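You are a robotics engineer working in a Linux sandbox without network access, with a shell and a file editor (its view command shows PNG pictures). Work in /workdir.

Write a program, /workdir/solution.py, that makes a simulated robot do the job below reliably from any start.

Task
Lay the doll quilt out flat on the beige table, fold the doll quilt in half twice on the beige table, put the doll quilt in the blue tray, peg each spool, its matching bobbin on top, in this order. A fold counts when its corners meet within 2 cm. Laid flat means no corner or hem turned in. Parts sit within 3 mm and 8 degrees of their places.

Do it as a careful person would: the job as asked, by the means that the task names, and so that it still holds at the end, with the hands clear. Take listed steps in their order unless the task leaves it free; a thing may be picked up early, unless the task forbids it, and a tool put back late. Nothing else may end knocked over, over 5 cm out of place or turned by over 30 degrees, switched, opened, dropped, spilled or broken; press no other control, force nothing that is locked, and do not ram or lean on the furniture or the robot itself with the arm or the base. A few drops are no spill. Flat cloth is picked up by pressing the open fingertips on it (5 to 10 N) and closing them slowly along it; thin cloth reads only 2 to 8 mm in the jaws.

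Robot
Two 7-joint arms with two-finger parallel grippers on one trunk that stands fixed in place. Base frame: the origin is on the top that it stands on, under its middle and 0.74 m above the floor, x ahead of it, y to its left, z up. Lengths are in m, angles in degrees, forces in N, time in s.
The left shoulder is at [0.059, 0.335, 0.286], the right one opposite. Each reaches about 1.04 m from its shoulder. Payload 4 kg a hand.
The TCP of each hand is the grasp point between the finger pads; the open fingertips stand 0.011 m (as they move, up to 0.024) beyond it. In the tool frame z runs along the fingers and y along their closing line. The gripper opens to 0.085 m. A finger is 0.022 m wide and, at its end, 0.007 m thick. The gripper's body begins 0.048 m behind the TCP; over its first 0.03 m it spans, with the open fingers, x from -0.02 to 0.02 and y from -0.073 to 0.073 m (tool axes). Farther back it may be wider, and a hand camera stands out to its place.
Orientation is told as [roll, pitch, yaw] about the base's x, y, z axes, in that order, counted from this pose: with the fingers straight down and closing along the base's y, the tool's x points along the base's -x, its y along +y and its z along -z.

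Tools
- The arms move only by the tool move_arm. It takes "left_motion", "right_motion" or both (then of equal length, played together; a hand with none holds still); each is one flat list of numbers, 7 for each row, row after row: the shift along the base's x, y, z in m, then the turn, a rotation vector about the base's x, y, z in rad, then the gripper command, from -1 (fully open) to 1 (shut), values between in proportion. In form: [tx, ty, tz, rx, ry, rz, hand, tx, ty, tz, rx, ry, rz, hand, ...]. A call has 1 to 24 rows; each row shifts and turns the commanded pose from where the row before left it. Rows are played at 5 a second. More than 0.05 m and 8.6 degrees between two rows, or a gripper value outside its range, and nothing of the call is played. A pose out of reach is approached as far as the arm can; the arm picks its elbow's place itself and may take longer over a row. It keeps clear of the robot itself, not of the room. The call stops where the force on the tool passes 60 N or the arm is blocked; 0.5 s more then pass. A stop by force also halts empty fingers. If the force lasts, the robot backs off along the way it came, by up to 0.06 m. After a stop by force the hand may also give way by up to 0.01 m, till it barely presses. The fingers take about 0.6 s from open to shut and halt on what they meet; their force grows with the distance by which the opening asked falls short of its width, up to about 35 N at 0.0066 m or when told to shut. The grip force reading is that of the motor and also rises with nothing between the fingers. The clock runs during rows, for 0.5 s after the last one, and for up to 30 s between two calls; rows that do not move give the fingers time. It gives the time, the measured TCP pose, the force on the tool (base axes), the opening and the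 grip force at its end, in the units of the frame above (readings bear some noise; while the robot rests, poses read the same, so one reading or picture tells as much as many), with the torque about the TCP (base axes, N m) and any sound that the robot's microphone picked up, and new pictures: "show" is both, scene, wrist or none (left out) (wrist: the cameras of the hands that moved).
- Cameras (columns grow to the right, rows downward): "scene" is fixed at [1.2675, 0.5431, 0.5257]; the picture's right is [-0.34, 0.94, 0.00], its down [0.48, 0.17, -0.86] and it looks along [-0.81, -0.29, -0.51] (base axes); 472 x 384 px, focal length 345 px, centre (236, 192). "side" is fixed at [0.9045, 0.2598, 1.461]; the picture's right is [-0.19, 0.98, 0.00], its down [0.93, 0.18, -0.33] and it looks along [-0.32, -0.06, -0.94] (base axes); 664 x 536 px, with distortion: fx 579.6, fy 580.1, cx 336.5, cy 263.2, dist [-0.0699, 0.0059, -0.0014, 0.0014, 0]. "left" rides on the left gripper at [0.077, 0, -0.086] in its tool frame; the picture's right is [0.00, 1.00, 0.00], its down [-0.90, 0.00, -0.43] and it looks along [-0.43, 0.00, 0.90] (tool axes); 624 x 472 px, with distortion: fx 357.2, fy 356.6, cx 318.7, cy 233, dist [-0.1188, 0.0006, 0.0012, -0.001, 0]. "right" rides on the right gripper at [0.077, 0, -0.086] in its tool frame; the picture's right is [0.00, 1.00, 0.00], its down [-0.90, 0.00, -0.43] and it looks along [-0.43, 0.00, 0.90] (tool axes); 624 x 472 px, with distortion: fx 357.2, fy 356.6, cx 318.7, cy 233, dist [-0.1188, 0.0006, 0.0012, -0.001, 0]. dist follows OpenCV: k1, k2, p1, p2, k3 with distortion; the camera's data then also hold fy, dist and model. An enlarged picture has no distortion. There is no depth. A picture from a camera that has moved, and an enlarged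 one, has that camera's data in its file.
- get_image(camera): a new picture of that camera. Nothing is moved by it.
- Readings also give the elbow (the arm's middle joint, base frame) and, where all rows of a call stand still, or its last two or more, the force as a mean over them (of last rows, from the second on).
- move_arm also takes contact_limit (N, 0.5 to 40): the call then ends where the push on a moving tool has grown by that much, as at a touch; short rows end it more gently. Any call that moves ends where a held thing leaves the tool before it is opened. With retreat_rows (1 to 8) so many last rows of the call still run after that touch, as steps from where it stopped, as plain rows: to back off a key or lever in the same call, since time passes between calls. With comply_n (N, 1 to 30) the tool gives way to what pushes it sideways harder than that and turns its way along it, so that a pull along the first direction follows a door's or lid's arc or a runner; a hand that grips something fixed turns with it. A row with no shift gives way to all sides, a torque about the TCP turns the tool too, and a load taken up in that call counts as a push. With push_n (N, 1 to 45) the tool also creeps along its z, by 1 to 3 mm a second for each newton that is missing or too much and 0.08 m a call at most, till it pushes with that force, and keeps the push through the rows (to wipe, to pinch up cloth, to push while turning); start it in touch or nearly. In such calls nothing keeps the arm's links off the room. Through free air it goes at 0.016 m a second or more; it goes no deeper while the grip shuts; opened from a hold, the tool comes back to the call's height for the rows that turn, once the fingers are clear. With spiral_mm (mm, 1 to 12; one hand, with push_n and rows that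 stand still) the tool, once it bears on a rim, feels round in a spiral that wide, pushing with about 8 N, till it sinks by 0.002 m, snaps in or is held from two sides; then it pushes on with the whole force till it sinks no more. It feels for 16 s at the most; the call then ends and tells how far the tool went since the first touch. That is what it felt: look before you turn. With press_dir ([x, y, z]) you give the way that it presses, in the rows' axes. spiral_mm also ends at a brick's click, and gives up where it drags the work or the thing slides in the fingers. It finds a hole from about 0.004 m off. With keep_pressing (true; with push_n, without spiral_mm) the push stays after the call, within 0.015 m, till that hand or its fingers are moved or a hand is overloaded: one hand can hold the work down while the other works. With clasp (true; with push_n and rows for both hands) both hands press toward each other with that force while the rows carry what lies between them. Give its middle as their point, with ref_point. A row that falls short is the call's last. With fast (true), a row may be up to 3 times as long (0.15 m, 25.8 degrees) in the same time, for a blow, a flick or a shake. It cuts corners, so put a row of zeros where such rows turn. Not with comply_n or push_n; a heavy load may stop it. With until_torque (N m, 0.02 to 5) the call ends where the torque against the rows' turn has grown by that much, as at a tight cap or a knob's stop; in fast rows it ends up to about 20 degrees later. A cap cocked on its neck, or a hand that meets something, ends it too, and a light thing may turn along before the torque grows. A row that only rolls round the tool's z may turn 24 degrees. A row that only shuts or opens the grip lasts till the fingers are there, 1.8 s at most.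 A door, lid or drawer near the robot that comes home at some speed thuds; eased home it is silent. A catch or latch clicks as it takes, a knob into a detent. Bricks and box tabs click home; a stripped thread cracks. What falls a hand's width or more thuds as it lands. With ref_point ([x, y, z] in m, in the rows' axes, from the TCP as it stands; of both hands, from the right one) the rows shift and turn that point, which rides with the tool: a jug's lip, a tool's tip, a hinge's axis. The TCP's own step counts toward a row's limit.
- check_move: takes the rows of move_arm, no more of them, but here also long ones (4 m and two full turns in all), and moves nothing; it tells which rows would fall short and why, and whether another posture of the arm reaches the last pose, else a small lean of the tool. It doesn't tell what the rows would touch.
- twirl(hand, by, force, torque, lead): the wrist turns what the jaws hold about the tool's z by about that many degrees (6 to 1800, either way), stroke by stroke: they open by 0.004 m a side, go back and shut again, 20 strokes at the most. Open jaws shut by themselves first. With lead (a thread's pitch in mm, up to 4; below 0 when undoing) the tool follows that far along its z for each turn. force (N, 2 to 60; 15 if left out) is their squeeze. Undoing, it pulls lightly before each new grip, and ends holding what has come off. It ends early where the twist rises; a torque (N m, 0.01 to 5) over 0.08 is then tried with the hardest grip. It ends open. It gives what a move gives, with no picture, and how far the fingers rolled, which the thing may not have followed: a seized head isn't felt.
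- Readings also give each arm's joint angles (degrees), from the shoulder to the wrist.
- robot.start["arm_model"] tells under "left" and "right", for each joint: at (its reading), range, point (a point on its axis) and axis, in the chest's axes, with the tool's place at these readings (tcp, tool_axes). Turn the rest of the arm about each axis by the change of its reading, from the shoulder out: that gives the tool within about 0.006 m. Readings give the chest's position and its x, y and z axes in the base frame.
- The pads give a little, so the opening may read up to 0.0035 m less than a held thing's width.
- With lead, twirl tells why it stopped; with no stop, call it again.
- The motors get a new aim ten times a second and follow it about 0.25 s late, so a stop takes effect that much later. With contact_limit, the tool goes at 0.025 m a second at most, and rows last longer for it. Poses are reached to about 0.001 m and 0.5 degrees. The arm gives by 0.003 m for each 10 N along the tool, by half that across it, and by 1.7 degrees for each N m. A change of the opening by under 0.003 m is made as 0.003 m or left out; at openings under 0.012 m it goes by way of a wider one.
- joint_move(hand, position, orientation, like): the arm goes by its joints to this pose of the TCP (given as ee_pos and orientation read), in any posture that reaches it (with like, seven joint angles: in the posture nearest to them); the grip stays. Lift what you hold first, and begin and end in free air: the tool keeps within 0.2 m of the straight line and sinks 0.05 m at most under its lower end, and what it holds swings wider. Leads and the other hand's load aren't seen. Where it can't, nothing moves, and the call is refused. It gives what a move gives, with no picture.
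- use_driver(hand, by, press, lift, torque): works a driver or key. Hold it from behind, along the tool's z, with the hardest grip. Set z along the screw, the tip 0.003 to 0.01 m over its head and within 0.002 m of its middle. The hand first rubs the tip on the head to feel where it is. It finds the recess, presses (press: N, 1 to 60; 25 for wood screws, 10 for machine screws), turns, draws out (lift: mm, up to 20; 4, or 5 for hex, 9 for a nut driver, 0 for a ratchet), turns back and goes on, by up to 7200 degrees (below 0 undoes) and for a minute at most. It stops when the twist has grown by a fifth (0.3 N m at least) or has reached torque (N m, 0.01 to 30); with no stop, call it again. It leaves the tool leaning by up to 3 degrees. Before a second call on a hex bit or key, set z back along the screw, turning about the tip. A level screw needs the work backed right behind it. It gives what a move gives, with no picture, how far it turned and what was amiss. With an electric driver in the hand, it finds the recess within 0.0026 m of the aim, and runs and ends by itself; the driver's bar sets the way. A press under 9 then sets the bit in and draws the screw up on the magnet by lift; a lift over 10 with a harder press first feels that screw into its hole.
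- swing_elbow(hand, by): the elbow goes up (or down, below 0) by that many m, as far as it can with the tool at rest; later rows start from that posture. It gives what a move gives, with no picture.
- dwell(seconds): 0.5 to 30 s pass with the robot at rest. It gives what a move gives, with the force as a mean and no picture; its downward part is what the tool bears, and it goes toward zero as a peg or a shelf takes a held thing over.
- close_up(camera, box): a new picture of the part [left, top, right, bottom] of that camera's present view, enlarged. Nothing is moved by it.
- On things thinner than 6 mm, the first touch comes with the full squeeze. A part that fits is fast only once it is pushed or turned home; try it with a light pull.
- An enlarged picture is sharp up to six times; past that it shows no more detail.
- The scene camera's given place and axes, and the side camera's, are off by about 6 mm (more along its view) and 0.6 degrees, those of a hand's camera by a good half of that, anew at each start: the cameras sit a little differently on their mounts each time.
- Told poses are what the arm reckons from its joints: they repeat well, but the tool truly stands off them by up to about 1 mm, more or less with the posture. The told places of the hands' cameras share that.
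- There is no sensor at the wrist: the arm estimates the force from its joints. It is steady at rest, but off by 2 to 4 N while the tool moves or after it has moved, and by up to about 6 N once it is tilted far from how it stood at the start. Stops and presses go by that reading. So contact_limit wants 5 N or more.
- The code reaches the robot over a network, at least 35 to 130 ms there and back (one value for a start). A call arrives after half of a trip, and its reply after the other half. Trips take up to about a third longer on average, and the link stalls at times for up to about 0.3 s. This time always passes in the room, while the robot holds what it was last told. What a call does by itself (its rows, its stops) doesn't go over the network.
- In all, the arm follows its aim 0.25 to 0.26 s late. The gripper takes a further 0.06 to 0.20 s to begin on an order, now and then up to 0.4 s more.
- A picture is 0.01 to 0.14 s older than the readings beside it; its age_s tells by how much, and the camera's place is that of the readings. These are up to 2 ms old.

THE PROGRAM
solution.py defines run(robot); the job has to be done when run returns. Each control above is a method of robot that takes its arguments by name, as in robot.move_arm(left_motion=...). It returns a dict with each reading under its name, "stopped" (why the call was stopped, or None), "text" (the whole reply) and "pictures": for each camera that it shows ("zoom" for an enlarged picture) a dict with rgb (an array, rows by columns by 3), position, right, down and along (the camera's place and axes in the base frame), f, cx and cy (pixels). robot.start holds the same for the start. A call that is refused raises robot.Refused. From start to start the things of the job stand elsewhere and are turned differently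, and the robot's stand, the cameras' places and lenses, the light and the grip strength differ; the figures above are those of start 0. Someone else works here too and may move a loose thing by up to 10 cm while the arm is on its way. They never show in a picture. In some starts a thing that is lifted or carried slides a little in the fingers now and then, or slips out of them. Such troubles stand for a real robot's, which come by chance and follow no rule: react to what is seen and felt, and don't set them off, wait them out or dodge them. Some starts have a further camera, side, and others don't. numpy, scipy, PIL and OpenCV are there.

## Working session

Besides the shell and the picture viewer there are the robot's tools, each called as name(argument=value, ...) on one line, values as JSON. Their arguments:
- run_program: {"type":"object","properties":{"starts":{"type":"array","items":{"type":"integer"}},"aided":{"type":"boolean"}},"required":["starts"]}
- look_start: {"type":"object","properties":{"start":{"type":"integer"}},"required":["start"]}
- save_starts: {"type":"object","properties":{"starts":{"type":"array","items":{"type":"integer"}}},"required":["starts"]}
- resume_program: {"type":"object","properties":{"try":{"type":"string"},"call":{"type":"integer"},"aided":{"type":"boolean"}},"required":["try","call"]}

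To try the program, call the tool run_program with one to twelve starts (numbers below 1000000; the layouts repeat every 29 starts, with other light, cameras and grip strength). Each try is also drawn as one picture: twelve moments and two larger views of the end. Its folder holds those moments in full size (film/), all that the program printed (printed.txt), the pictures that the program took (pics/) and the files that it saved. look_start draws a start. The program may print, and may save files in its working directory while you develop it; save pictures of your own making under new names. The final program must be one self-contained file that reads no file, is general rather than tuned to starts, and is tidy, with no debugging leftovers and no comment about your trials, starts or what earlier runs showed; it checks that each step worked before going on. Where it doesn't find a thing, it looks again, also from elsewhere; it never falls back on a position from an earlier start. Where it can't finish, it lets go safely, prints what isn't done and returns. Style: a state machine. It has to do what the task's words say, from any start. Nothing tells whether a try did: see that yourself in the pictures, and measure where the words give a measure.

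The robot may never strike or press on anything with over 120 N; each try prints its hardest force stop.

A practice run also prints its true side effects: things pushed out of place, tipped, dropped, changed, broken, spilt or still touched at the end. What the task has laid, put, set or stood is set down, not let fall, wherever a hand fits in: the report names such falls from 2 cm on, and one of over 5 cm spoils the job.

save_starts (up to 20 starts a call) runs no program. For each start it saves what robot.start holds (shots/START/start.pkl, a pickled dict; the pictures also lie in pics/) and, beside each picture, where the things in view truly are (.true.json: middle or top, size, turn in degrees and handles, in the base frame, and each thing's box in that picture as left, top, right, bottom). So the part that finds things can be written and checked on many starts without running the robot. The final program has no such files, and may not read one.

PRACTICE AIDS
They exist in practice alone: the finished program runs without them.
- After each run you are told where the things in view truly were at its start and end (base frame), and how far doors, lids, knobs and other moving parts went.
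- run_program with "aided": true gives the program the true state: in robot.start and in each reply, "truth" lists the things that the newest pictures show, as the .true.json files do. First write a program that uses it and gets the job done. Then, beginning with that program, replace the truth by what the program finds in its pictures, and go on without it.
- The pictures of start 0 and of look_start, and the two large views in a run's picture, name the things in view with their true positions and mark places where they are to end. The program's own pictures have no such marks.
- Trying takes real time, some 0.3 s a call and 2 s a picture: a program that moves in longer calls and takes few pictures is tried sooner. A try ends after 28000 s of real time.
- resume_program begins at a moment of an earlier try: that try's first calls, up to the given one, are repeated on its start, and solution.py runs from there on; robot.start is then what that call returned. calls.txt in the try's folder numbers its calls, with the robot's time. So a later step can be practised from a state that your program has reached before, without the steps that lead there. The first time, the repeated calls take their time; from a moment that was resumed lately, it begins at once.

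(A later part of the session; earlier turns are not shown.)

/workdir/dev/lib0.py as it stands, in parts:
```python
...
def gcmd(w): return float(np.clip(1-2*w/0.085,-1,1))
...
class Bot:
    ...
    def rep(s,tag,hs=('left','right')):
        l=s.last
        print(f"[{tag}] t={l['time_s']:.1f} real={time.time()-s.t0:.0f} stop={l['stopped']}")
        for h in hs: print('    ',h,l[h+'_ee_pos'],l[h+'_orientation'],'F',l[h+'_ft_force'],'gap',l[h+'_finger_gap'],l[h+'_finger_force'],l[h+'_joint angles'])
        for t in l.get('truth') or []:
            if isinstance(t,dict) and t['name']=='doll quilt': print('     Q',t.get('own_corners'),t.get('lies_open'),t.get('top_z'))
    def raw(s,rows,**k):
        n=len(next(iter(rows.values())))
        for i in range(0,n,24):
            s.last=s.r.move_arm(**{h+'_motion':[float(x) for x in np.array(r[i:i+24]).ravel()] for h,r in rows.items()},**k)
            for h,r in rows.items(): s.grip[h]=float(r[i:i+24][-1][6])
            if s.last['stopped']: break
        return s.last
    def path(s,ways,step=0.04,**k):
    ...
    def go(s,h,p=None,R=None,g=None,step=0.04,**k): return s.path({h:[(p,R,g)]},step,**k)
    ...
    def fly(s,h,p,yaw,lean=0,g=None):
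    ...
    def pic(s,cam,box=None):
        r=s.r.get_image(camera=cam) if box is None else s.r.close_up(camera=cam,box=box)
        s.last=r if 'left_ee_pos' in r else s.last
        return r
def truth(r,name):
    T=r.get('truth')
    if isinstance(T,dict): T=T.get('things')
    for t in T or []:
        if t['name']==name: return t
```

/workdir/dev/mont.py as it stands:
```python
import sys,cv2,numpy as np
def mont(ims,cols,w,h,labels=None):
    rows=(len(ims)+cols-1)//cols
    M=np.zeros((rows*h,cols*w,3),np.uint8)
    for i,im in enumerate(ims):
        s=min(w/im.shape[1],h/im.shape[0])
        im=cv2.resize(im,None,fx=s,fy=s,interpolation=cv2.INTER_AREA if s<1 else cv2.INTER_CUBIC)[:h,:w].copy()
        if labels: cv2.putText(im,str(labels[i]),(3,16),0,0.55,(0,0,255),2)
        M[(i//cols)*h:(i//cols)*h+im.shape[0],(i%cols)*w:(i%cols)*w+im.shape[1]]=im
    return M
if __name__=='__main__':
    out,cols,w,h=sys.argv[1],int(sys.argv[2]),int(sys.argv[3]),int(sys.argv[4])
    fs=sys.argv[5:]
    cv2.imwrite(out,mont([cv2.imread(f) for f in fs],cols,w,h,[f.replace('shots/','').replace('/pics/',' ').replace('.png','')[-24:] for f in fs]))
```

```bash
cd /workdir/runs/003_start0; ls -R . | head -70; cat calls.txt | cut -c1-200; cut -c1-400 printed.txt | head -150 | grep -v '^right_\|^chest'
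```

```text
.:
calls.txt
film
film.png
pics
printed.txt
solution.py

./film:
00_0s.png
01_7s.png
02_7s.png
03_18s.png
04_18s.png
05_23s.png
06_23s.png
07_23s.png
08_23s.png
09_26s.png
10_26s.png
11_26s.png

./pics:
000_left.json
000_left.png
000_right.json
000_right.png
000_scene.json
000_scene.png
000_side.json
000_side.png
002_left.json
002_left.png
003_zoom.json
003_zoom.png
006_left.json
006_left.png
010_left.json
010_left.png
013_left.json
013_left.png
015_scene.json
015_scene.png
017_scene.json
017_scene.png
1 4.4 s move_arm
2 4.5 s get_image
3 4.6 s close_up
4 7.1 s move_arm
5 7.2 s get_image
6 9.7 s move_arm
7 18.3 s move_arm
8 18.4 s get_image
9 20.6 s move_arm
10 23.2 s move_arm
11 23.3 s get_image
12 23.5 s get_image
13 26.3 s move_arm
14 26.4 s get_image
dict_keys(['stopped', 'text', 'time_s', 'left_ee_pos', 'left_orientation', 'left_ft_force', 'left_moment', 'left_finger_gap', 'left_finger_force', 'left_joint angles', 'left_elbow', 'right_ee_pos', 'right_orientation', 'right_ft_force', 'right_moment', 'right_finger_gap', 'right_finger_force', 'right_joint angles', 'right_elbow', 'chest position', 'chest axes', 'truth', 'pictures', 'arm_model'])
[{'name': 'doll quilt', 'centre': [0.53, 0.477, 0.019], 'corners': [[0.568, 0.377, 0.004], [0.616, 0.482, 0.009], [0.497, 0.623, 0.001], [0.403, 0.528, 0.021]], 'top_z': 0.066, 'own_corners': [[0.569, 0.499, 0.003], [0.582, 0.421, 0.001], [0.423, 0.541, 0.001], [0.497, 0.623, 0.001]], 'lies_open': 0.26}, {'name': 'beige table', 'top': [0.172, 0.082, 0.0], 'size': [1.42, 0.8], 'yaw': 45.0}, {'name'
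[start] t=0.0 real=0 stop=None
     left [0.4548, 0.5577, 0.2797] [0.0, 0.0, 0.0] F [0.0, 0.0, 0.0] gap 0.0853 0.1 [-8.9, 22.8, 31.2, 85.6, -12.1, 74.9, -138.6]
     right [0.4988, -0.3355, 0.2438] [0.0, 0.0, -0.1] F [0.0, 0.0, 0.0] gap 0.0853 0.1 [-44.2, 46.5, -82.9, 90.9, 46.3, 84.3, 138.3]
     Q [[0.569, 0.499, 0.003], [0.582, 0.421, 0.001], [0.423, 0.541, 0.001], [0.497, 0.623, 0.001]] 0.26 0.066
[look] t=4.4 real=4 stop=None
     left [0.5309, 0.4776, 0.2494] [-0.1, 25.1, -149.9] F [-3.1, 0.4, 1.1] gap 0.0853 0.0 [-12.6, 13.6, 0.4, 108.1, 12.6, 34.9, -26.0]
     right [0.4992, -0.3358, 0.2436] [0.0, 0.0, -0.1] F [0.0, -1.0, 0.9] gap 0.0853 0.2 [-44.2, 46.5, -82.9, 90.9, 46.3, 84.3, 138.3]
     Q [[0.569, 0.499, 0.003], [0.582, 0.421, 0.001], [0.423, 0.541, 0.001], [0.497, 0.623, 0.001]] 0.26 0.066
dict_keys(['stopped', 'text', 'taken', 'truth', 'pictures'])
taken
[pic] t=4.4 real=6 stop=None
     left [0.5309, 0.4776, 0.2494] [-0.1, 25.1, -149.9] F [-3.1, 0.4, 1.1] gap 0.0853 0.0 [-12.6, 13.6, 0.4, 108.1, 12.6, 34.9, -26.0]
     right [0.4992, -0.3358, 0.2436] [0.0, 0.0, -0.1] F [0.0, -1.0, 0.9] gap 0.0853 0.2 [-44.2, 46.5, -82.9, 90.9, 46.3, 84.3, 138.3]
     Q [[0.569, 0.499, 0.003], [0.582, 0.421, 0.001], [0.423, 0.541, 0.001], [0.497, 0.623, 0.001]] 0.26 0.066
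dict_keys(['stopped', 'text', '1.88 times; it has an f, cx and cy of its own', 'truth', 'pictures'])
1.88 times; it has an f, cx and cy of its own
{'position': array([0.5595, 0.4942, 0.3589]), 'right': array([ 0.5013, -0.8653, -0.0009]), 'down': array([-0.8652, -0.5013,  0.0059]), 'along': array([-0.0056, -0.0022, -1.    ]), 'f': 672.7, 'cx': 325.4, 'cy': 348.2, 'age_s': 0.12, 'rgb': (471, 624, 3)}
[zoom] t=4.4 real=7 stop=None
     left [0.5309, 0.4776, 0.2494] [-0.1, 25.1, -149.9] F [-3.1, 0.4, 1.1] gap 0.0853 0.0 [-12.6, 13.6, 0.4, 108.1, 12.6, 34.9, -26.0]
     right [0.4992, -0.3358, 0.2436] [0.0, 0.0, -0.1] F [0.0, -1.0, 0.9] gap 0.0853 0.2 [-44.2, 46.5, -82.9, 90.9, 46.3, 84.3, 138.3]
     Q [[0.569, 0.499, 0.003], [0.582, 0.421, 0.001], [0.423, 0.541, 0.001], [0.497, 0.623, 0.001]] 0.26 0.066
[above] t=7.1 real=10 stop=None
     left [0.5019, 0.6079, 0.0606] [0.1, 0.0, -167.3] F [-1.6, -0.2, -0.8] gap 0.0397 0.1 [-38.6, 45.1, -10.4, 88.9, 9.9, 47.0, 11.7]
     right [0.4992, -0.3358, 0.2436] [0.0, 0.0, -0.1] F [0.0, -0.9, 0.9] gap 0.0853 0.0 [-44.2, 46.5, -82.9, 90.9, 46.3, 84.3, 138.3]
     Q [[0.569, 0.499, 0.003], [0.582, 0.421, 0.001], [0.423, 0.541, 0.001], [0.497, 0.623, 0.001]] 0.26 0.066
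[touch] t=9.7 real=20 stop=stopped in row 10 (left hand): the force on the tool changed by as much as was asked; the commanded pose now lies on the row's line, as far along as the tool got
     left [0.5009, 0.608, 0.0246] [0.2, -0.1, -167.3] F [-2.1, -0.8, 2.4] gap 0.0399 0.4 [-38.2, 48.5, -9.5, 90.0, 10.3, 42.5, 11.5]
     right [0.4992, -0.3357, 0.2436] [0.0, 0.0, -0.1] F [-0.1, -1.0, 0.9] gap 0.0853 0.1 [-44.2, 46.5, -82.9, 90.9, 46.3, 84.3, 138.3]
     Q [[0.576, 0.498, 0.002], [0.582, 0.421, 0.001], [0.423, 0.541, 0.001], [0.5, 0.625, 0.001]] 0.26 0.063
time_s: 9.7
left_ee_pos: [0.5009, 0.608, 0.0246]
left_orientation: [0.2, -0.1, -167.3]
left_ft_force: [-2.1, -0.8, 2.4]
left_moment: [-0.03, -0.24, 0.02]
left_finger_gap: 0.0399
left_finger_force: 0.4
left_joint angles: [-38.2, 48.5, -9.5, 90.0, 10.3, 42.5, 11.5]
left_elbow: [0.3039, 0.529, 0.5649]
left joints allow a turn about the tool's z of: [200.0, -240.0]
stopped in row 10 (left hand): the force on the tool changed by as much as was asked; the commanded pose now lies on the row's line, as far along as the tool got
[closed] t=18.3 real=68 stop=None
     left [0.502, 0.6084, 0.0262] [0.3, 0.1, -167.5] F [-1.6, -0.6, 6.6] gap 0.004 4.7 [-38.3, 48.4, -9.7, 89.8, 10.2, 42.7, 11.8]
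     right [0.4992, -0.3358, 0.2436] [0.0, 0.0, -0.1] F [-0.2, -0.9, 0.9] gap 0.0853 0.1 [-44.2, 46.5, -82.9, 90.9, 46.3, 84.3, 138.3]
     Q [[0.577, 0.5, 0.001], [0.582, 0.421, 0.001], [0.426, 0.549, 0.001], [0.502, 0.634, 0.004]] 0.29 0.059
time_s: 18.3
left_ee_pos: [0.502, 0.6084, 0.0262]
left_orientation: [0.3, 0.1, -167.5]
left_ft_force: [-1.6, -0.6, 6.6]
left_mean force: [-1.81, -1.12, 7.01]
left_moment: [-0.09, -0.18, -0.18]
left_finger_gap: 0.004
left_finger_force: 4.7
left_joint angles: [-38.3, 48.4, -9.7, 89.8, 10.2, 42.7, 11.8]
left_elbow: [0.3032, 0.5289, 0.566]
left joints allow a turn about the tool's z of: [200.0, -240.0]
[up] t=20.6 real=78 stop=None
     left [0.4989, 0.6082, 0.1156] [0.3, -0.1, -167.5] F [-1.7, -0.4, 0.9] gap 0.0017 35.1 [-39.2, 40.2, -10.9, 86.5, 8.3, 54.4, 13.4]
     right [0.4992, -0.3357, 0.2436] [0.0, 0.0, -0.1] F [-0.1, -1.0, 1.0] gap 0.0853 0.1 [-44.2, 46.5, -82.9, 90.9, 46.3, 84.3, 138.3]
     Q [[0.577, 0.502, 0.001], [0.581, 0.419, 0.001], [0.427, 0.568, 0.001], [0.494, 0.656, 0.008]] 0.29 0.107
[up] t=23.2 real=91 stop=None
     left [0.5291, 0.4766, 0.3593] [0.3, -0.2, -167.6] F [-0.6, -1.1, -0.2] gap 0.0017 35.1 [-24.8, 25.8, -12.6, 64.3, 5.2, 90.7, 1.1]
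     right [0.4993, -0.3357, 0.2436] [0.0, 0.0, -0.1] F [-0.2, -1.0, 1.0] gap 0.0853 0.0 [-44.1, 46.5, -82.9, 90.9, 46.3, 84.3, 138.3]
     Q [[0.46, 0.48, 0.001], [0.538, 0.429, 0.001], [0.498, 0.522, 0.199], [0.523, 0.479, 0.244]] 0.12 0.351
[pics] t=23.2 real=94 stop=None
     left [0.5291, 0.4766, 0.3593] [0.3, -0.2, -167.6] F [-0.6, -1.1, -0.2] gap 0.0017 35.1 [-24.8, 25.8, -12.6, 64.3, 5.2, 90.7, 1.1]
     right [0.4993, -0.3357, 0.2436] [0.0, 0.0, -0.1] F [-0.2, -1.0, 1.0] gap 0.0853 0.0 [-44.1, 46.5, -82.9, 90.9, 46.3, 84.3, 138.3]
     Q [[0.46, 0.48, 0.001], [0.538, 0.429, 0.001], [0.498, 0.522, 0.199], [0.523, 0.479, 0.244]] 0.12 0.351
[over] t=26.3 real=105 stop=None
     left [0.4205, 0.2008, 0.4203] [0.3, 0.0, -167.6] F [-0.6, 0.9, 0.4] gap 0.0017 34.4 [2.4, 10.7, -21.7, 74.6, 3.7, 95.3, -35.8]
     right [0.4993, -0.3357, 0.2436] [0.0, 0.0, -0.1] F [-0.2, -1.0, 0.9] gap 0.0853 0.1 [-44.1, 46.5, -82.9, 90.9, 46.3, 84.3, 138.3]
     Q [[0.361, 0.157, 0.058], [0.385, 0.147, 0.049], [0.385, 0.245, 0.258], [0.414, 0.2, 0.305]] 0.13 0.412
[pics] t=26.3 real=106 stop=None
     left [0.4205, 0.2008, 0.4203] [0.3, 0.0, -167.6] F [-0.6, 0.9, 0.4] gap 0.0017 34.4 [2.4, 10.7, -21.7, 74.6, 3.7, 95.3, -35.8]
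     right [0.4993, -0.3357, 0.2436] [0.0, 0.0, -0.1] F [-0.2, -1.0, 0.9] gap 0.0853 0.1 [-44.1, 46.5, -82.9, 90.9, 46.3, 84.3, 138.3]
     Q [[0.361, 0.157, 0.058], [0.385, 0.147, 0.049], [0.385, 0.245, 0.258], [0.414, 0.2, 0.305]] 0.13 0.412
```

View /workdir/runs/003_start0/film.png

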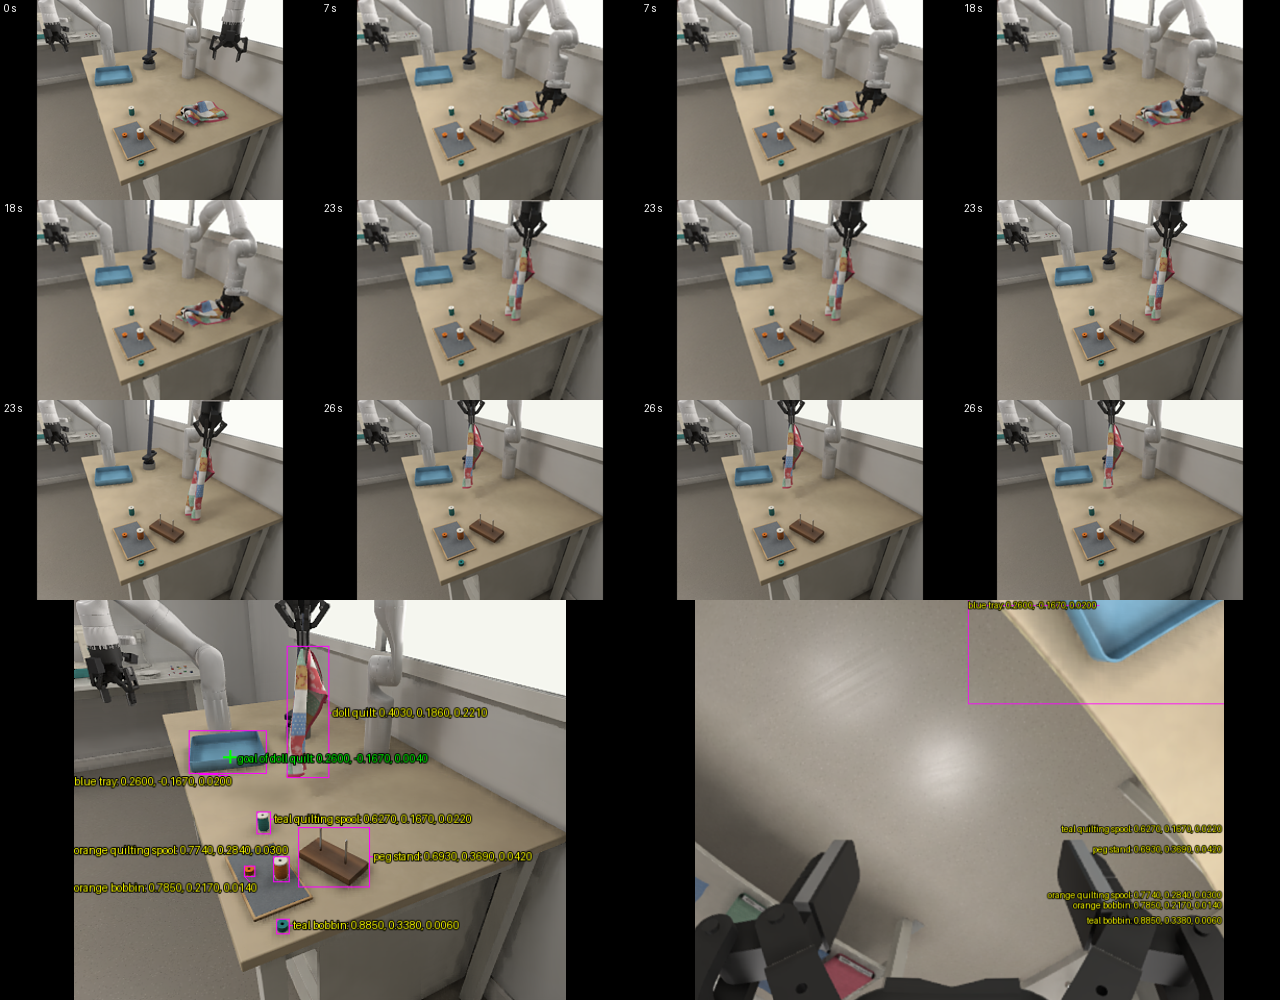

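```bash
cd /workdir; python3 dev/mont.py view/a.png 3 624 472 runs/003_start0/pics/{002_left,003_zoom,006_left,010_left,013_left,017_scene}.png
```

```text
(no output)
```

View /workdir/view/a.png

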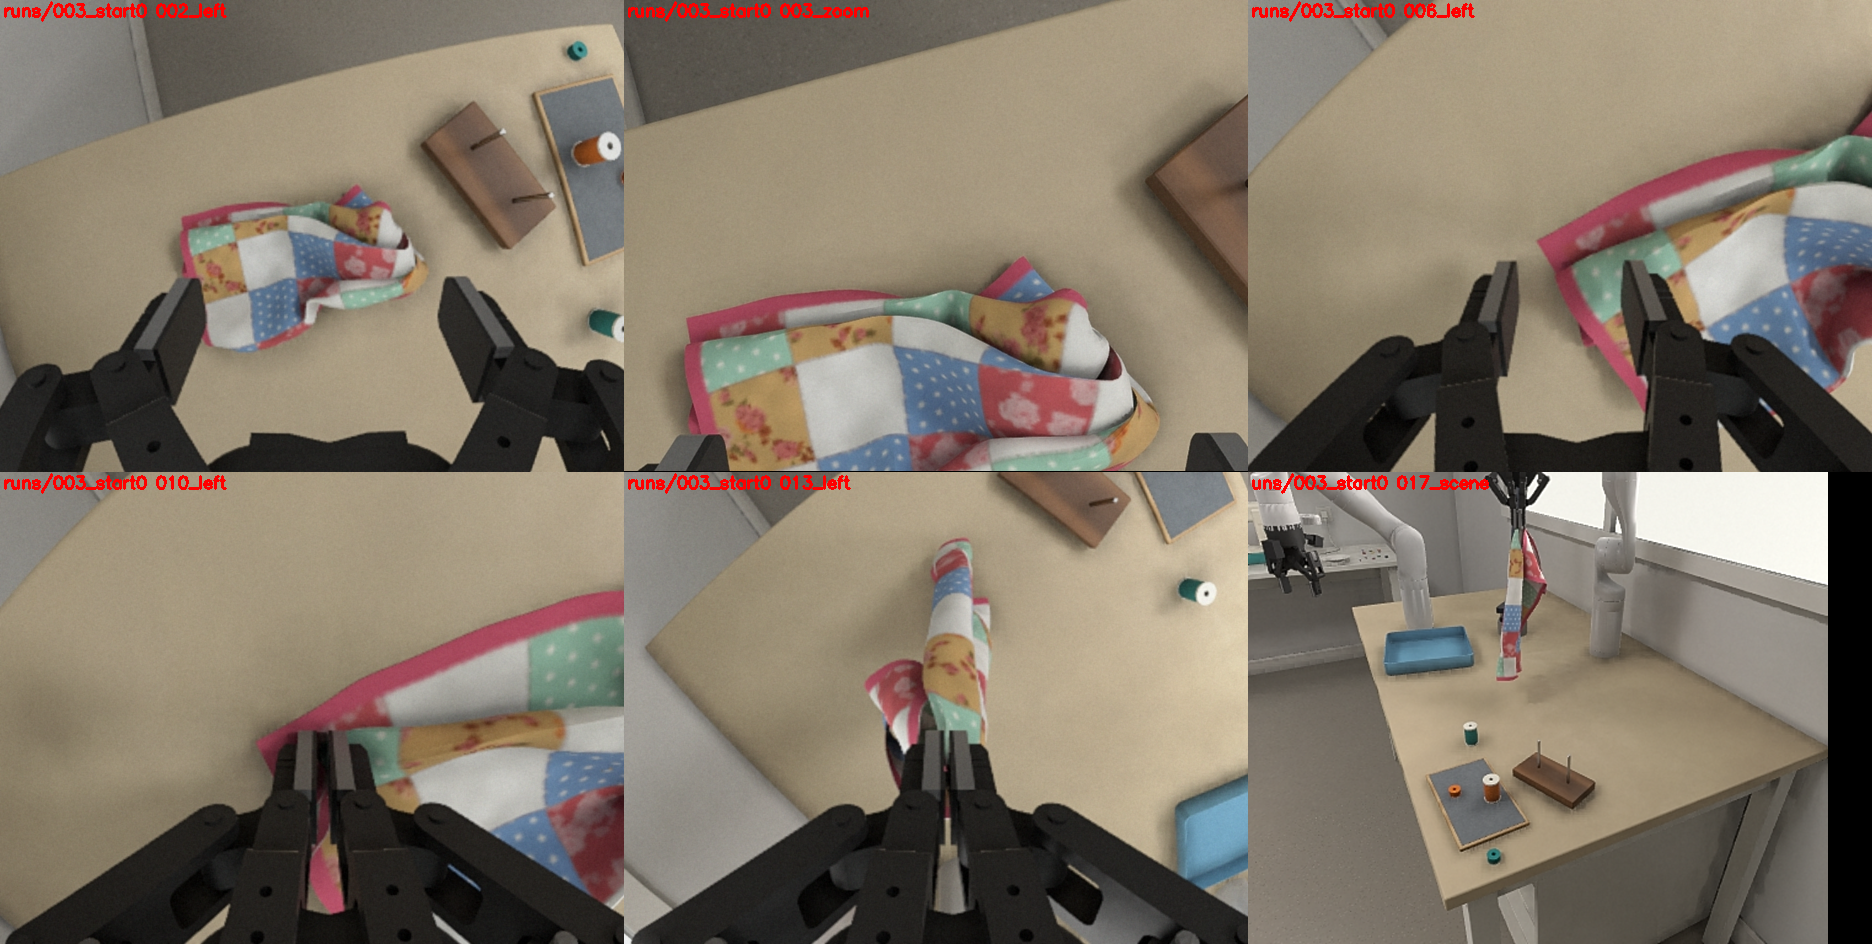

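```bash
cd /workdir; cat > dev/e2.py <<'E'
def pinch(b,h,g,yaw,w=0.04):
    b.fly(h,[g[0],g[1],0.06],yaw,0,gcmd(w))
    b.go(h,[g[0],g[1],0.032],step=0.015)
    b.go(h,[g[0],g[1],0.015],step=0.005,contact_limit=6); b.rep('touch',[h])
    b.raw({h:[[0,0,0,0,0,0,x] for x in list(np.linspace(b.grip[h],1,4))]},push_n=7); b.rep('closed',[h])
def run(robot):
    b=Bot(robot); print('clock',time.time())
    q=truth(robot.start,'doll quilt'); C=np.array(q['own_corners'])
    c=np.array(q['centre'])
    g=C[3].copy(); d=c-g; d[2]=0; d/=np.linalg.norm(d); g=g+d*0.018
    yaw=np.degrees(np.arctan2(d[1],d[0]))
    pinch(b,'left',g,yaw,0.035)
    b.pic('left')
    b.path({'left':[([g[0],g[1],0.12],None,None),([0.47,0.5,0.52],None,None)]}); b.rep('up',['left'])
    b.pic('scene')
    b.fly('left',[0.47,0.12,0.52],135); b.rep('over',['left'])
    b.pic('scene')
    b.path({'left':[([0.47,0.12,0.46],None,None),([0.38,0.43,0.06],None,None)]}); b.rep('laid',['left'])
    b.fly('right',[0.38,0.12,0.3],-135,25); b.rep('look')
    b.pic('right'); b.pic('side')
    print('clock',time.time())
E
cat dev/lib0.py dev/e2.py > solution.py
```

```text
(no output)
```

run_program(starts=[14,4,18,1], aided=true)

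```text
start 14: the program ran to its end; ended at 28 s after 13 calls; force stops 0; side effects: none; picture: runs/004_start14/film.png
truly, at the start (base frame, m): doll quilt middle [0.559, 0.443, 0.014], its own corners [[0.596, 0.449, 0.005], [0.581, 0.383, 0.0], [0.456, 0.534, 0.002], [0.597, 0.6, 0.002]], 33% lying open; beige table top [0.172, 0.082, 0.0], turned 45.0 degrees; basket top [0.21, -0.179, 0.004], turned 38.0 degrees; peg stand middle [0.679, 0.375, 0.042], turned 44.0 degrees; teal quilting spool middle [0.794, 0.43, 0.022], turned -116.0 degrees; teal bobbin middle [0.518, 0.189, 0.006], turned 177.0 degrees; orange quilting spool middle [0.782, 0.286, 0.03], turned 41.0 degrees; orange bobbin middle [0.786, 0.218, 0.014], turned 41.0 degrees; blue tray middle [0.21, -0.179, 0.02], turned 38.0 degrees
truly, at the end (base frame, m): doll quilt middle [0.561, 0.445, 0.013], its own corners [[0.598, 0.446, 0.011], [0.581, 0.383, 0.001], [0.457, 0.54, 0.002], [0.607, 0.608, 0.002]], 35% lying open; beige table top [0.172, 0.082, 0.0], turned 45.0 degrees; basket top [0.21, -0.179, 0.004], turned 38.0 degrees; peg stand middle [0.679, 0.375, 0.042], turned 44.0 degrees; teal quilting spool middle [0.794, 0.43, 0.022], turned -116.0 degrees; teal bobbin middle [0.518, 0.189, 0.006], turned 177.0 degrees; orange quilting spool middle [0.782, 0.286, 0.03], turned 41.0 degrees; orange bobbin middle [0.786, 0.218, 0.014], turned 41.0 degrees; peg stand parts board middle [0.785, 0.253, 0.004], turned 41.0 degrees; blue tray middle [0.21, -0.179, 0.02], turned 38.0 degrees
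clock 1798310152.527939
[touch] t=5.6 real=9 stop=stopped in row 4 (left hand): the force on the tool changed by as much as was asked; the commanded pose now lies on the row's line, as far along as the tool got
     left [0.5926, 0.5829, 0.0244] [-0.1, 0.2, -103.5] F [0.7, 1.5, 3.1] gap 0.0357 0.5 [-21.3, 54.6, 8.1, 74.1, -8.1, 51.8, -45.6]
     Q [[0.596, 0.449, 0.005], [0.581, 0.383, 0.001], [0.456, 0.534, 0.002], [0.596, 0.6, 0.002]] 0.33 0.051
[closed] t=12.6 real=33 stop=None
     left [0.5935, 0.5836, 0.0253] [0.3, 0.2, -103.7] F [-0.4, 2.5, 7.1] gap 0.0017 1.6 [-21.5, 54.5, 7.8, 74.2, -8.2, 51.5, -45.1]
     Q [[0.598, 0.447, 0.011], [0.581, 0.383, 0.001], [0.457, 0.54, 0.002], [0.602, 0.602, 0.0]] 0.33 0.049
[up] t=16.2 real=43 stop=None
     left [0.4686, 0.4994, 0.5118] [0.3, 0.3, -103.7] F [1.6, 1.5, -0.7] gap 0.0 21.0 [-20.5, 22.6, 4.8, 39.5, -2.0, 117.5, -52.3]
     Q [[0.598, 0.446, 0.011], [0.581, 0.383, 0.001], [0.457, 0.54, 0.002], [0.607, 0.608, 0.002]] 0.35 0.049
[over] t=19.7 real=49 stop=None
     left [0.4692, 0.1964, 0.5195] [0.3, 0.9, 159.4] F [0.3, 0.9, 0.6] gap 0.0 20.8 [21.2, 20.7, 7.3, 40.9, -3.4, 117.6, 4.7]
     Q [[0.598, 0.446, 0.011], [0.581, 0.383, 0.001], [0.457, 0.54, 0.002], [0.607, 0.608, 0.002]] 0.35 0.049
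[laid] t=23.9 real=54 stop=None
     left [0.38, 0.4301, 0.0595] [0.4, 0.9, 159.5] F [1.6, 1.4, 1.1] gap 0.0 21.3 [-11.6, 28.7, 8.9, 127.0, -12.4, 24.6, 51.3]
     Q [[0.598, 0.446, 0.011], [0.581, 0.383, 0.001], [0.457, 0.54, 0.002], [0.607, 0.608, 0.002]] 0.35 0.049
[look] t=28.1 real=60 stop=None
     left [0.3803, 0.4299, 0.0597] [0.3, 0.9, 159.5] F [1.8, 1.4, 1.1] gap 0.0 20.9 [-11.5, 28.7, 8.9, 127.0, -12.4, 24.7, 51.2]
     right [0.3798, 0.1206, 0.2991] [0.0, 24.9, -134.9] F [0.6, 0.3, -0.2] gap 0.0853 0.0 [51.3, 18.2, -8.3, 91.8, 11.4, 46.4, -19.7]
     Q [[0.598, 0.446, 0.011], [0.581, 0.383, 0.001], [0.457, 0.54, 0.002], [0.607, 0.608, 0.002]] 0.35 0.049
clock 1798310215.7422123

start 4: the program ran to its end; ended at 25 s after 13 calls; force stops 0; side effects: none; picture: runs/004_start4/film.png
truly, at the start (base frame, m): doll quilt middle [0.54, 0.442, 0.02], its own corners [[0.581, 0.455, 0.001], [0.582, 0.329, 0.001], [0.417, 0.462, 0.004], [0.532, 0.6, 0.001]], 31% lying open; beige table top [0.172, 0.082, 0.0], turned 45.0 degrees; basket top [0.224, -0.158, 0.004], turned 43.0 degrees; peg stand middle [0.658, 0.334, 0.042], turned 38.0 degrees; teal quilting spool middle [0.842, 0.289, 0.03], turned -169.0 degrees; teal bobbin middle [0.632, 0.051, 0.006], turned 83.0 degrees; orange quilting spool middle [0.773, 0.288, 0.03], turned 44.0 degrees; orange bobbin middle [0.781, 0.22, 0.014], turned 44.0 degrees; blue tray middle [0.224, -0.158, 0.02], turned 43.0 degrees
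truly, at the end (base frame, m): doll quilt middle [0.54, 0.442, 0.02], its own corners [[0.581, 0.455, 0.001], [0.582, 0.329, 0.001], [0.417, 0.462, 0.004], [0.547, 0.601, 0.002]], 32% lying open; beige table top [0.172, 0.082, 0.0], turned 45.0 degrees; basket top [0.224, -0.158, 0.004], turned 43.0 degrees; peg stand middle [0.658, 0.334, 0.042], turned 38.0 degrees; teal quilting spool middle [0.842, 0.289, 0.03], turned -169.0 degrees; teal bobbin middle [0.632, 0.051, 0.006], turned 83.0 degrees; orange quilting spool middle [0.773, 0.288, 0.03], turned 44.0 degrees; orange bobbin middle [0.781, 0.22, 0.014], turned 44.0 degrees; blue tray middle [0.224, -0.158, 0.02], turned 43.0 degrees; peg stand parts board middle [0.778, 0.255, 0.004], turned 44.0 degrees
clock 1798310152.5849552
[touch] t=5.3 real=8 stop=stopped in row 4 (left hand): the force on the tool changed by as much as was asked; the commanded pose now lies on the row's line, as far along as the tool got
     left [0.534, 0.5825, 0.0247] [0.1, 0.1, -87.2] F [-1.4, 2.3, 1.6] gap 0.0352 0.4 [-17.6, 49.9, 18.1, 87.5, -19.4, 45.6, -49.5]
     Q [[0.581, 0.455, 0.001], [0.582, 0.329, 0.001], [0.417, 0.462, 0.004], [0.533, 0.6, 0.001]] 0.31 0.069
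[closed] t=8.3 real=22 stop=None
     left [0.535, 0.583, 0.0255] [0.5, 0.1, -87.2] F [-0.6, 0.9, 6.8] gap 0.0 30.7 [-17.8, 49.8, 18.0, 87.6, -19.6, 45.3, -49.3]
     Q [[0.581, 0.455, 0.001], [0.582, 0.329, 0.001], [0.417, 0.462, 0.004], [0.535, 0.6, 0.0]] 0.31 0.069
[up] t=12.5 real=33 stop=None
     left [0.4692, 0.5004, 0.5093] [0.1, 0.1, -87.2] F [-0.4, -0.3, -1.9] gap 0.0 31.1 [-17.8, 22.8, 10.8, 39.8, -4.6, 117.5, -67.2]
     Q [[0.581, 0.455, 0.001], [0.582, 0.329, 0.001], [0.417, 0.462, 0.004], [0.547, 0.601, 0.002]] 0.32 0.069
[over] t=16.2 real=40 stop=None
     left [0.4688, 0.1936, 0.5169] [0.1, 0.5, 162.1] F [1.2, 2.0, -1.5] gap 0.0 30.6 [20.1, 20.9, 3.9, 41.1, -1.6, 117.5, 0.7]
     Q [[0.581, 0.455, 0.001], [0.582, 0.329, 0.001], [0.417, 0.462, 0.004], [0.547, 0.601, 0.002]] 0.32 0.069
[laid] t=20.3 real=47 stop=None
     left [0.38, 0.4305, 0.0591] [0.1, 0.5, 162.0] F [-1.0, -0.3, -1.5] gap 0.0 31.0 [-13.5, 28.7, 5.9, 126.8, -7.7, 24.5, 43.6]
     Q [[0.581, 0.455, 0.001], [0.582, 0.329, 0.001], [0.417, 0.462, 0.004], [0.547, 0.601, 0.002]] 0.32 0.069
[look] t=25.1 real=55 stop=None
     left [0.3802, 0.4301, 0.0593] [0.0, 0.5, 162.0] F [-1.2, -0.3, -1.9] gap 0.0 30.4 [-13.3, 28.7, 6.0, 126.8, -7.6, 24.5, 43.5]
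     right [0.3797, 0.1185, 0.2992] [-0.2, 24.9, -135.1] F [0.5, -0.4, 0.4] gap 0.0851 0.0 [57.5, 17.6, 0.5, 92.4, 6.6, 45.9, -15.7]
     Q [[0.581, 0.455, 0.001], [0.582, 0.329, 0.001], [0.417, 0.462, 0.004], [0.547, 0.601, 0.002]] 0.32 0.069
clock 1798310210.4529936

start 18: the program ran to its end; ended at 23 s after 13 calls; force stops 0; side effects: none; picture: runs/004_start18/film.png
truly, at the start (base frame, m): doll quilt middle [0.553, 0.446, 0.021], its own corners [[0.593, 0.469, 0.001], [0.584, 0.377, 0.001], [0.448, 0.509, 0.003], [0.599, 0.592, 0.002]], 29% lying open; beige table top [0.172, 0.082, 0.0], turned 45.0 degrees; basket top [0.236, -0.192, 0.004], turned 39.0 degrees; peg stand middle [0.682, 0.361, 0.042], turned 35.0 degrees; teal quilting spool middle [0.782, 0.363, 0.013], turned -161.0 degrees; teal bobbin middle [0.755, 0.162, 0.014], turned -110.0 degrees; orange quilting spool middle [0.782, 0.283, 0.03], turned 40.0 degrees; orange bobbin middle [0.784, 0.215, 0.014], turned 40.0 degrees; blue tray middle [0.236, -0.192, 0.02], turned 39.0 degrees
truly, at the end (base frame, m): doll quilt middle [0.484, 0.308, 0.019], its own corners [[0.439, 0.294, 0.007], [0.422, 0.281, 0.001], [0.408, 0.311, 0.006], [0.645, 0.327, 0.028]], 28% lying open; beige table top [0.172, 0.082, 0.0], turned 45.0 degrees; basket top [0.236, -0.192, 0.004], turned 39.0 degrees; peg stand middle [0.682, 0.361, 0.042], turned 35.0 degrees; teal quilting spool middle [0.782, 0.363, 0.013], turned -161.0 degrees; teal bobbin middle [0.755, 0.162, 0.014], turned -110.0 degrees; orange quilting spool middle [0.782, 0.283, 0.03], turned 40.0 degrees; orange bobbin middle [0.784, 0.215, 0.014], turned 40.0 degrees; peg stand parts board middle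 [0.784, 0.249, 0.004], turned 40.0 degrees
clock 1798310152.8384604
[touch] t=5.9 real=9 stop=stopped in row 4 (left hand): the force on the tool changed by as much as was asked; the commanded pose now lies on the row's line, as far along as the tool got
     left [0.5936, 0.5751, 0.0245] [-0.1, -0.2, -107.5] F [-0.9, 3.0, 2.0] gap 0.0357 0.5 [-26.1, 54.6, -2.4, 74.0, 2.4, 51.6, -49.3]
     Q [[0.593, 0.469, 0.001], [0.584, 0.377, 0.001], [0.448, 0.509, 0.003], [0.599, 0.592, 0.001]] 0.29 0.069
[closed] t=8.4 real=20 stop=None
     left [0.5946, 0.5757, 0.0251] [0.0, 0.1, -107.4] F [-0.7, 3.1, 6.5] gap 0.0007 39.9 [-25.9, 54.5, -2.2, 74.0, 2.4, 51.4, -49.5]
     Q [[0.594, 0.471, 0.003], [0.584, 0.377, 0.001], [0.448, 0.511, 0.003], [0.603, 0.593, 0.0]] 0.28 0.068
[up] t=11.8 real=46 stop=None
     left [0.4701, 0.5, 0.5101] [0.1, 0.2, -107.4] F [0.4, 0.2, -0.1] gap 0.001 39.6 [-23.7, 23.1, -2.3, 39.0, 1.2, 117.7, -50.5]
     Q [[0.461, 0.523, 0.204], [0.451, 0.426, 0.063], [0.471, 0.518, 0.18], [0.482, 0.509, 0.477]] 0.16 0.492
[over] t=14.2 real=62 stop=stopped in row 10 (left hand): the held thing left the tool; the commanded pose is now the measured one
     left [0.4697, 0.2705, 0.5166] [-0.3, 0.2, -178.8] F [0.8, 1.3, -0.4] gap 0.0 31.9 [-1.6, 19.4, -19.0, 44.5, 7.3, 116.8, -14.3]
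     Q [[0.439, 0.293, 0.005], [0.422, 0.281, 0.001], [0.409, 0.309, 0.006], [0.645, 0.327, 0.028]] 0.28 0.067
[laid] t=18.4 real=69 stop=None
     left [0.3806, 0.4296, 0.0594] [-0.1, 0.1, -178.7] F [0.1, 1.4, 0.0] gap 0.0 32.4 [-24.3, 29.4, -9.1, 126.1, 10.7, 25.1, 5.4]
     Q [[0.439, 0.294, 0.007], [0.422, 0.281, 0.001], [0.408, 0.311, 0.006], [0.645, 0.327, 0.028]] 0.28 0.059
[look] t=22.4 real=75 stop=None
     left [0.3801, 0.4295, 0.06] [-0.2, 0.2, -178.8] F [0.3, 1.2, -0.3] gap 0.0 32.5 [-24.1, 29.2, -9.0, 126.2, 10.8, 25.0, 5.2]
     right [0.3795, 0.1196, 0.3003] [-0.1, 24.9, -135.0] F [1.1, 0.3, 0.0] gap 0.0851 0.0 [51.0, 18.1, -8.6, 91.7, 11.3, 46.6, -19.5]
     Q [[0.439, 0.294, 0.007], [0.422, 0.281, 0.001], [0.408, 0.311, 0.006], [0.645, 0.327, 0.028]] 0.28 0.059
clock 1798310231.3591478

start 1: the program ran to its end; ended at 30 s after 14 calls; force stops 0; side effects: none; picture: runs/004_start1/film.png
truly, at the start (base frame, m): doll quilt middle [0.49, 0.496, 0.022], its own corners [[0.538, 0.517, 0.001], [0.542, 0.433, 0.001], [0.38, 0.54, 0.001], [0.505, 0.637, 0.002]], 27% lying open; beige table top [0.172, 0.082, 0.0], turned 45.0 degrees; basket top [0.22, -0.191, 0.004], turned 35.0 degrees; peg stand middle [0.665, 0.346, 0.042], turned 39.0 degrees; teal quilting spool middle [0.917, 0.311, 0.022], turned 156.0 degrees; teal bobbin middle [0.698, 0.194, 0.014], turned 106.0 degrees; orange quilting spool middle [0.767, 0.275, 0.03], turned 52.0 degrees; orange bobbin middle [0.783, 0.209, 0.014], turned 52.0 degrees; blue tray middle [0.22, -0.191, 0.02], turned 35.0 degrees
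truly, at the end (base frame, m): doll quilt middle [0.492, 0.496, 0.022], its own corners [[0.539, 0.516, 0.001], [0.542, 0.433, 0.001], [0.38, 0.54, 0.001], [0.519, 0.637, 0.003]], 27% lying open; beige table top [0.172, 0.082, 0.0], turned 45.0 degrees; basket top [0.22, -0.191, 0.004], turned 35.0 degrees; peg stand middle [0.665, 0.346, 0.042], turned 39.0 degrees; teal quilting spool middle [0.917, 0.311, 0.022], turned 156.0 degrees; teal bobbin middle [0.698, 0.194, 0.014], turned 106.0 degrees; orange quilting spool middle [0.767, 0.275, 0.03], turned 52.0 degrees; orange bobbin middle [0.783, 0.209, 0.014], turned 52.0 degrees; peg stand parts board middle [0.775, 0.243, 0.004], turned 52.0 degrees
clock 1798310152.7790911
[touch] t=5.3 real=9 stop=stopped in row 4 (left hand): the force on the tool changed by as much as was asked; the commanded pose now lies on the row's line, as far along as the tool got
     left [0.5032, 0.619, 0.0244] [-0.2, -0.1, -95.9] F [-0.2, -0.1, 0.8] gap 0.0356 0.1 [-33.1, 48.6, 0.2, 88.3, -0.1, 43.3, -50.8]
     Q [[0.538, 0.517, 0.001], [0.542, 0.433, 0.001], [0.38, 0.54, 0.001], [0.506, 0.638, 0.002]] 0.27 0.073
[closed] t=12.2 real=41 stop=None
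     left [0.5045, 0.6199, 0.0256] [0.2, -0.1, -96.3] F [-0.6, -0.8, 6.7] gap 0.0013 1.7 [-33.4, 48.6, 0.0, 88.3, -0.2, 43.1, -50.2]
     Q [[0.539, 0.516, 0.001], [0.542, 0.433, 0.001], [0.38, 0.54, 0.001], [0.507, 0.637, 0.0]] 0.27 0.072
[up] t=15.7 real=52 stop=None
     left [0.4675, 0.5, 0.5127] [0.5, 0.3, -96.2] F [0.5, 0.8, -1.5] gap 0.0007 0.0 [-25.7, 22.7, -6.4, 39.3, 2.8, 117.5, -62.7]
     Q [[0.539, 0.516, 0.001], [0.542, 0.433, 0.001], [0.38, 0.54, 0.001], [0.519, 0.637, 0.003]] 0.27 0.072
[over] t=19.3 real=58 stop=None
     left [0.4697, 0.2083, 0.5208] [0.0, 0.9, 164.5] F [-0.2, 0.9, -1.8] gap 0.0007 0.1 [19.7, 20.2, 6.8, 41.4, -2.7, 117.6, 0.9]
     Q [[0.539, 0.516, 0.001], [0.542, 0.433, 0.001], [0.38, 0.54, 0.001], [0.519, 0.637, 0.003]] 0.27 0.072
[laid] t=23.2 real=65 stop=None
     left [0.38, 0.4296, 0.0587] [0.1, 0.9, 164.5] F [-0.2, -0.2, -1.3] gap 0.0007 0.0 [-12.6, 28.7, 7.2, 127.2, -10.0, 24.0, 43.5]
     Q [[0.539, 0.516, 0.001], [0.542, 0.433, 0.001], [0.38, 0.54, 0.001], [0.519, 0.637, 0.003]] 0.27 0.072
[look] t=30.2 real=72 stop=None
     left [0.3801, 0.4295, 0.0588] [0.1, 0.9, 164.5] F [-0.2, -0.2, -1.4] gap 0.0007 0.1 [-12.5, 28.6, 7.2, 127.2, -9.9, 23.9, 43.4]
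     right [0.3807, 0.119, 0.3002] [0.1, 25.0, -135.0] F [1.7, -0.6, -1.9] gap 0.0851 0.1 [63.9, 17.5, 8.9, 92.4, 2.8, 45.7, -12.5]
     Q [[0.539, 0.516, 0.001], [0.542, 0.433, 0.001], [0.38, 0.54, 0.001], [0.519, 0.637, 0.003]] 0.27 0.072
clock 1798310228.103441
```

```bash
cd /workdir; ls runs; grep clock runs/*/printed.txt
```

```text
003_start0
004_start1
004_start14
004_start18
004_start4
runs/004_start1/printed.txt:clock 1798310152.7790911
runs/004_start1/printed.txt:clock 1798310228.103441
runs/004_start14/printed.txt:clock 1798310152.527939
runs/004_start14/printed.txt:clock 1798310215.7422123
runs/004_start18/printed.txt:clock 1798310152.8384604
runs/004_start18/printed.txt:clock 1798310231.3591478
runs/004_start4/printed.txt:clock 1798310152.5849552
runs/004_start4/printed.txt:clock 1798310210.4529936
```

```bash
cd /workdir; ls runs/004_start14/pics; python3 dev/mont.py view/a.png 3 624 472 runs/004_start{14,4,18,1}/pics/*5_left.png runs/004_start18/pics/*7_scene.png runs/004_start18/pics/01*_right.png
```

```text
000_left.json
000_left.png
000_right.json
000_right.png
000_scene.json
000_scene.png
000_side.json
000_side.png
007_left.json
007_left.png
009_scene.json
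009_scene.png
011_scene.json
011_scene.png
015_right.json
015_right.png
016_side.json
016_side.png[ WARN:0@0.011] global loadsave.cpp:275 findDecoder imread_('runs/004_start14/pics/*5_left.png'): can't open/read file: check file path/integrity
[ WARN:0@0.011] global loadsave.cpp:275 findDecoder imread_('runs/004_start4/pics/*5_left.png'): can't open/read file: check file path/integrity
[ WARN:0@0.011] global loadsave.cpp:275 findDecoder imread_('runs/004_start18/pics/*5_left.png'): can't open/read file: check file path/integrity
[ WARN:0@0.011] global loadsave.cpp:275 findDecoder imread_('runs/004_start1/pics/*5_left.png'): can't open/read file: check file path/integrity
[ WARN:0@0.011] global loadsave.cpp:275 findDecoder imread_('runs/004_start18/pics/*7_scene.png'): can't open/read file: check file path/integrity
Traceback (most recent call last):
  File "/workdir/dev/mont.py", line 14, in <module>
    cv2.imwrite(out,mont([cv2.imread(f) for f in fs],cols,w,h,[f.replace('shots/','').replace('/pics/',' ').replace('.png','')[-24:] for f in fs]))
                    ~~~~^^^^^^^^^^^^^^^^^^^^^^^^^^^^^^^^^^^^^^^^^^^^^^^^^^^^^^^^^^^^^^^^^^^^^^^^^^^^^^^^^^^^^^^^^^^^^^^^^^^^^^^^^^^^^^^^^^^^^^^^^^
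  File "/workdir/dev/mont.py", line 6, in mont
    s=min(w/im.shape[1],h/im.shape[0])
            ^^^^^^^^
AttributeError: 'NoneType' object has no attribute 'shape'
```

View /workdir/view/a.png

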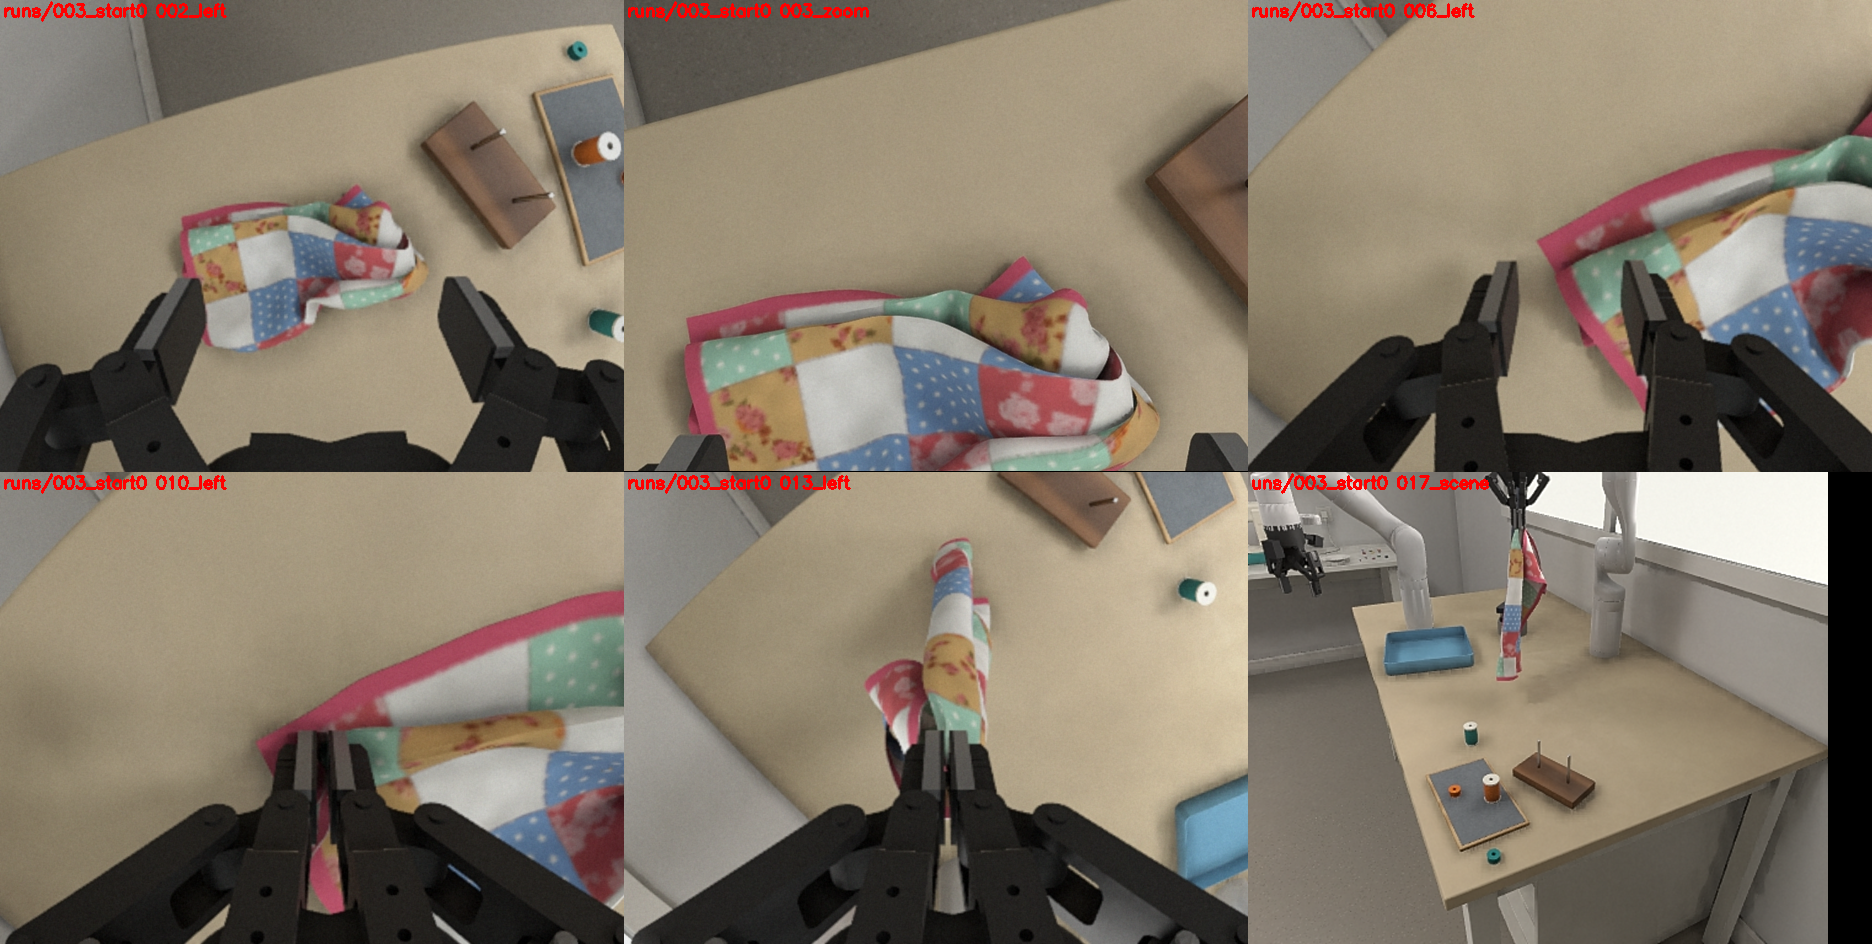

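```bash
cd /workdir; python3 dev/mont.py view/b.png 3 520 393 runs/004_start{14,4,18,1}/pics/007_left.png runs/004_start18/pics/009_scene.png runs/004_start18/pics/015_right.png
```

```text
[ WARN:0@0.023] global loadsave.cpp:275 findDecoder imread_('runs/004_start4/pics/007_left.png'): can't open/read file: check file path/integrity
[ WARN:0@0.023] global loadsave.cpp:275 findDecoder imread_('runs/004_start18/pics/007_left.png'): can't open/read file: check file path/integrity
Traceback (most recent call last):
  File "/workdir/dev/mont.py", line 14, in <module>
    cv2.imwrite(out,mont([cv2.imread(f) for f in fs],cols,w,h,[f.replace('shots/','').replace('/pics/',' ').replace('.png','')[-24:] for f in fs]))
                    ~~~~^^^^^^^^^^^^^^^^^^^^^^^^^^^^^^^^^^^^^^^^^^^^^^^^^^^^^^^^^^^^^^^^^^^^^^^^^^^^^^^^^^^^^^^^^^^^^^^^^^^^^^^^^^^^^^^^^^^^^^^^^^
  File "/workdir/dev/mont.py", line 6, in mont
    s=min(w/im.shape[1],h/im.shape[0])
            ^^^^^^^^
AttributeError: 'NoneType' object has no attribute 'shape'
```

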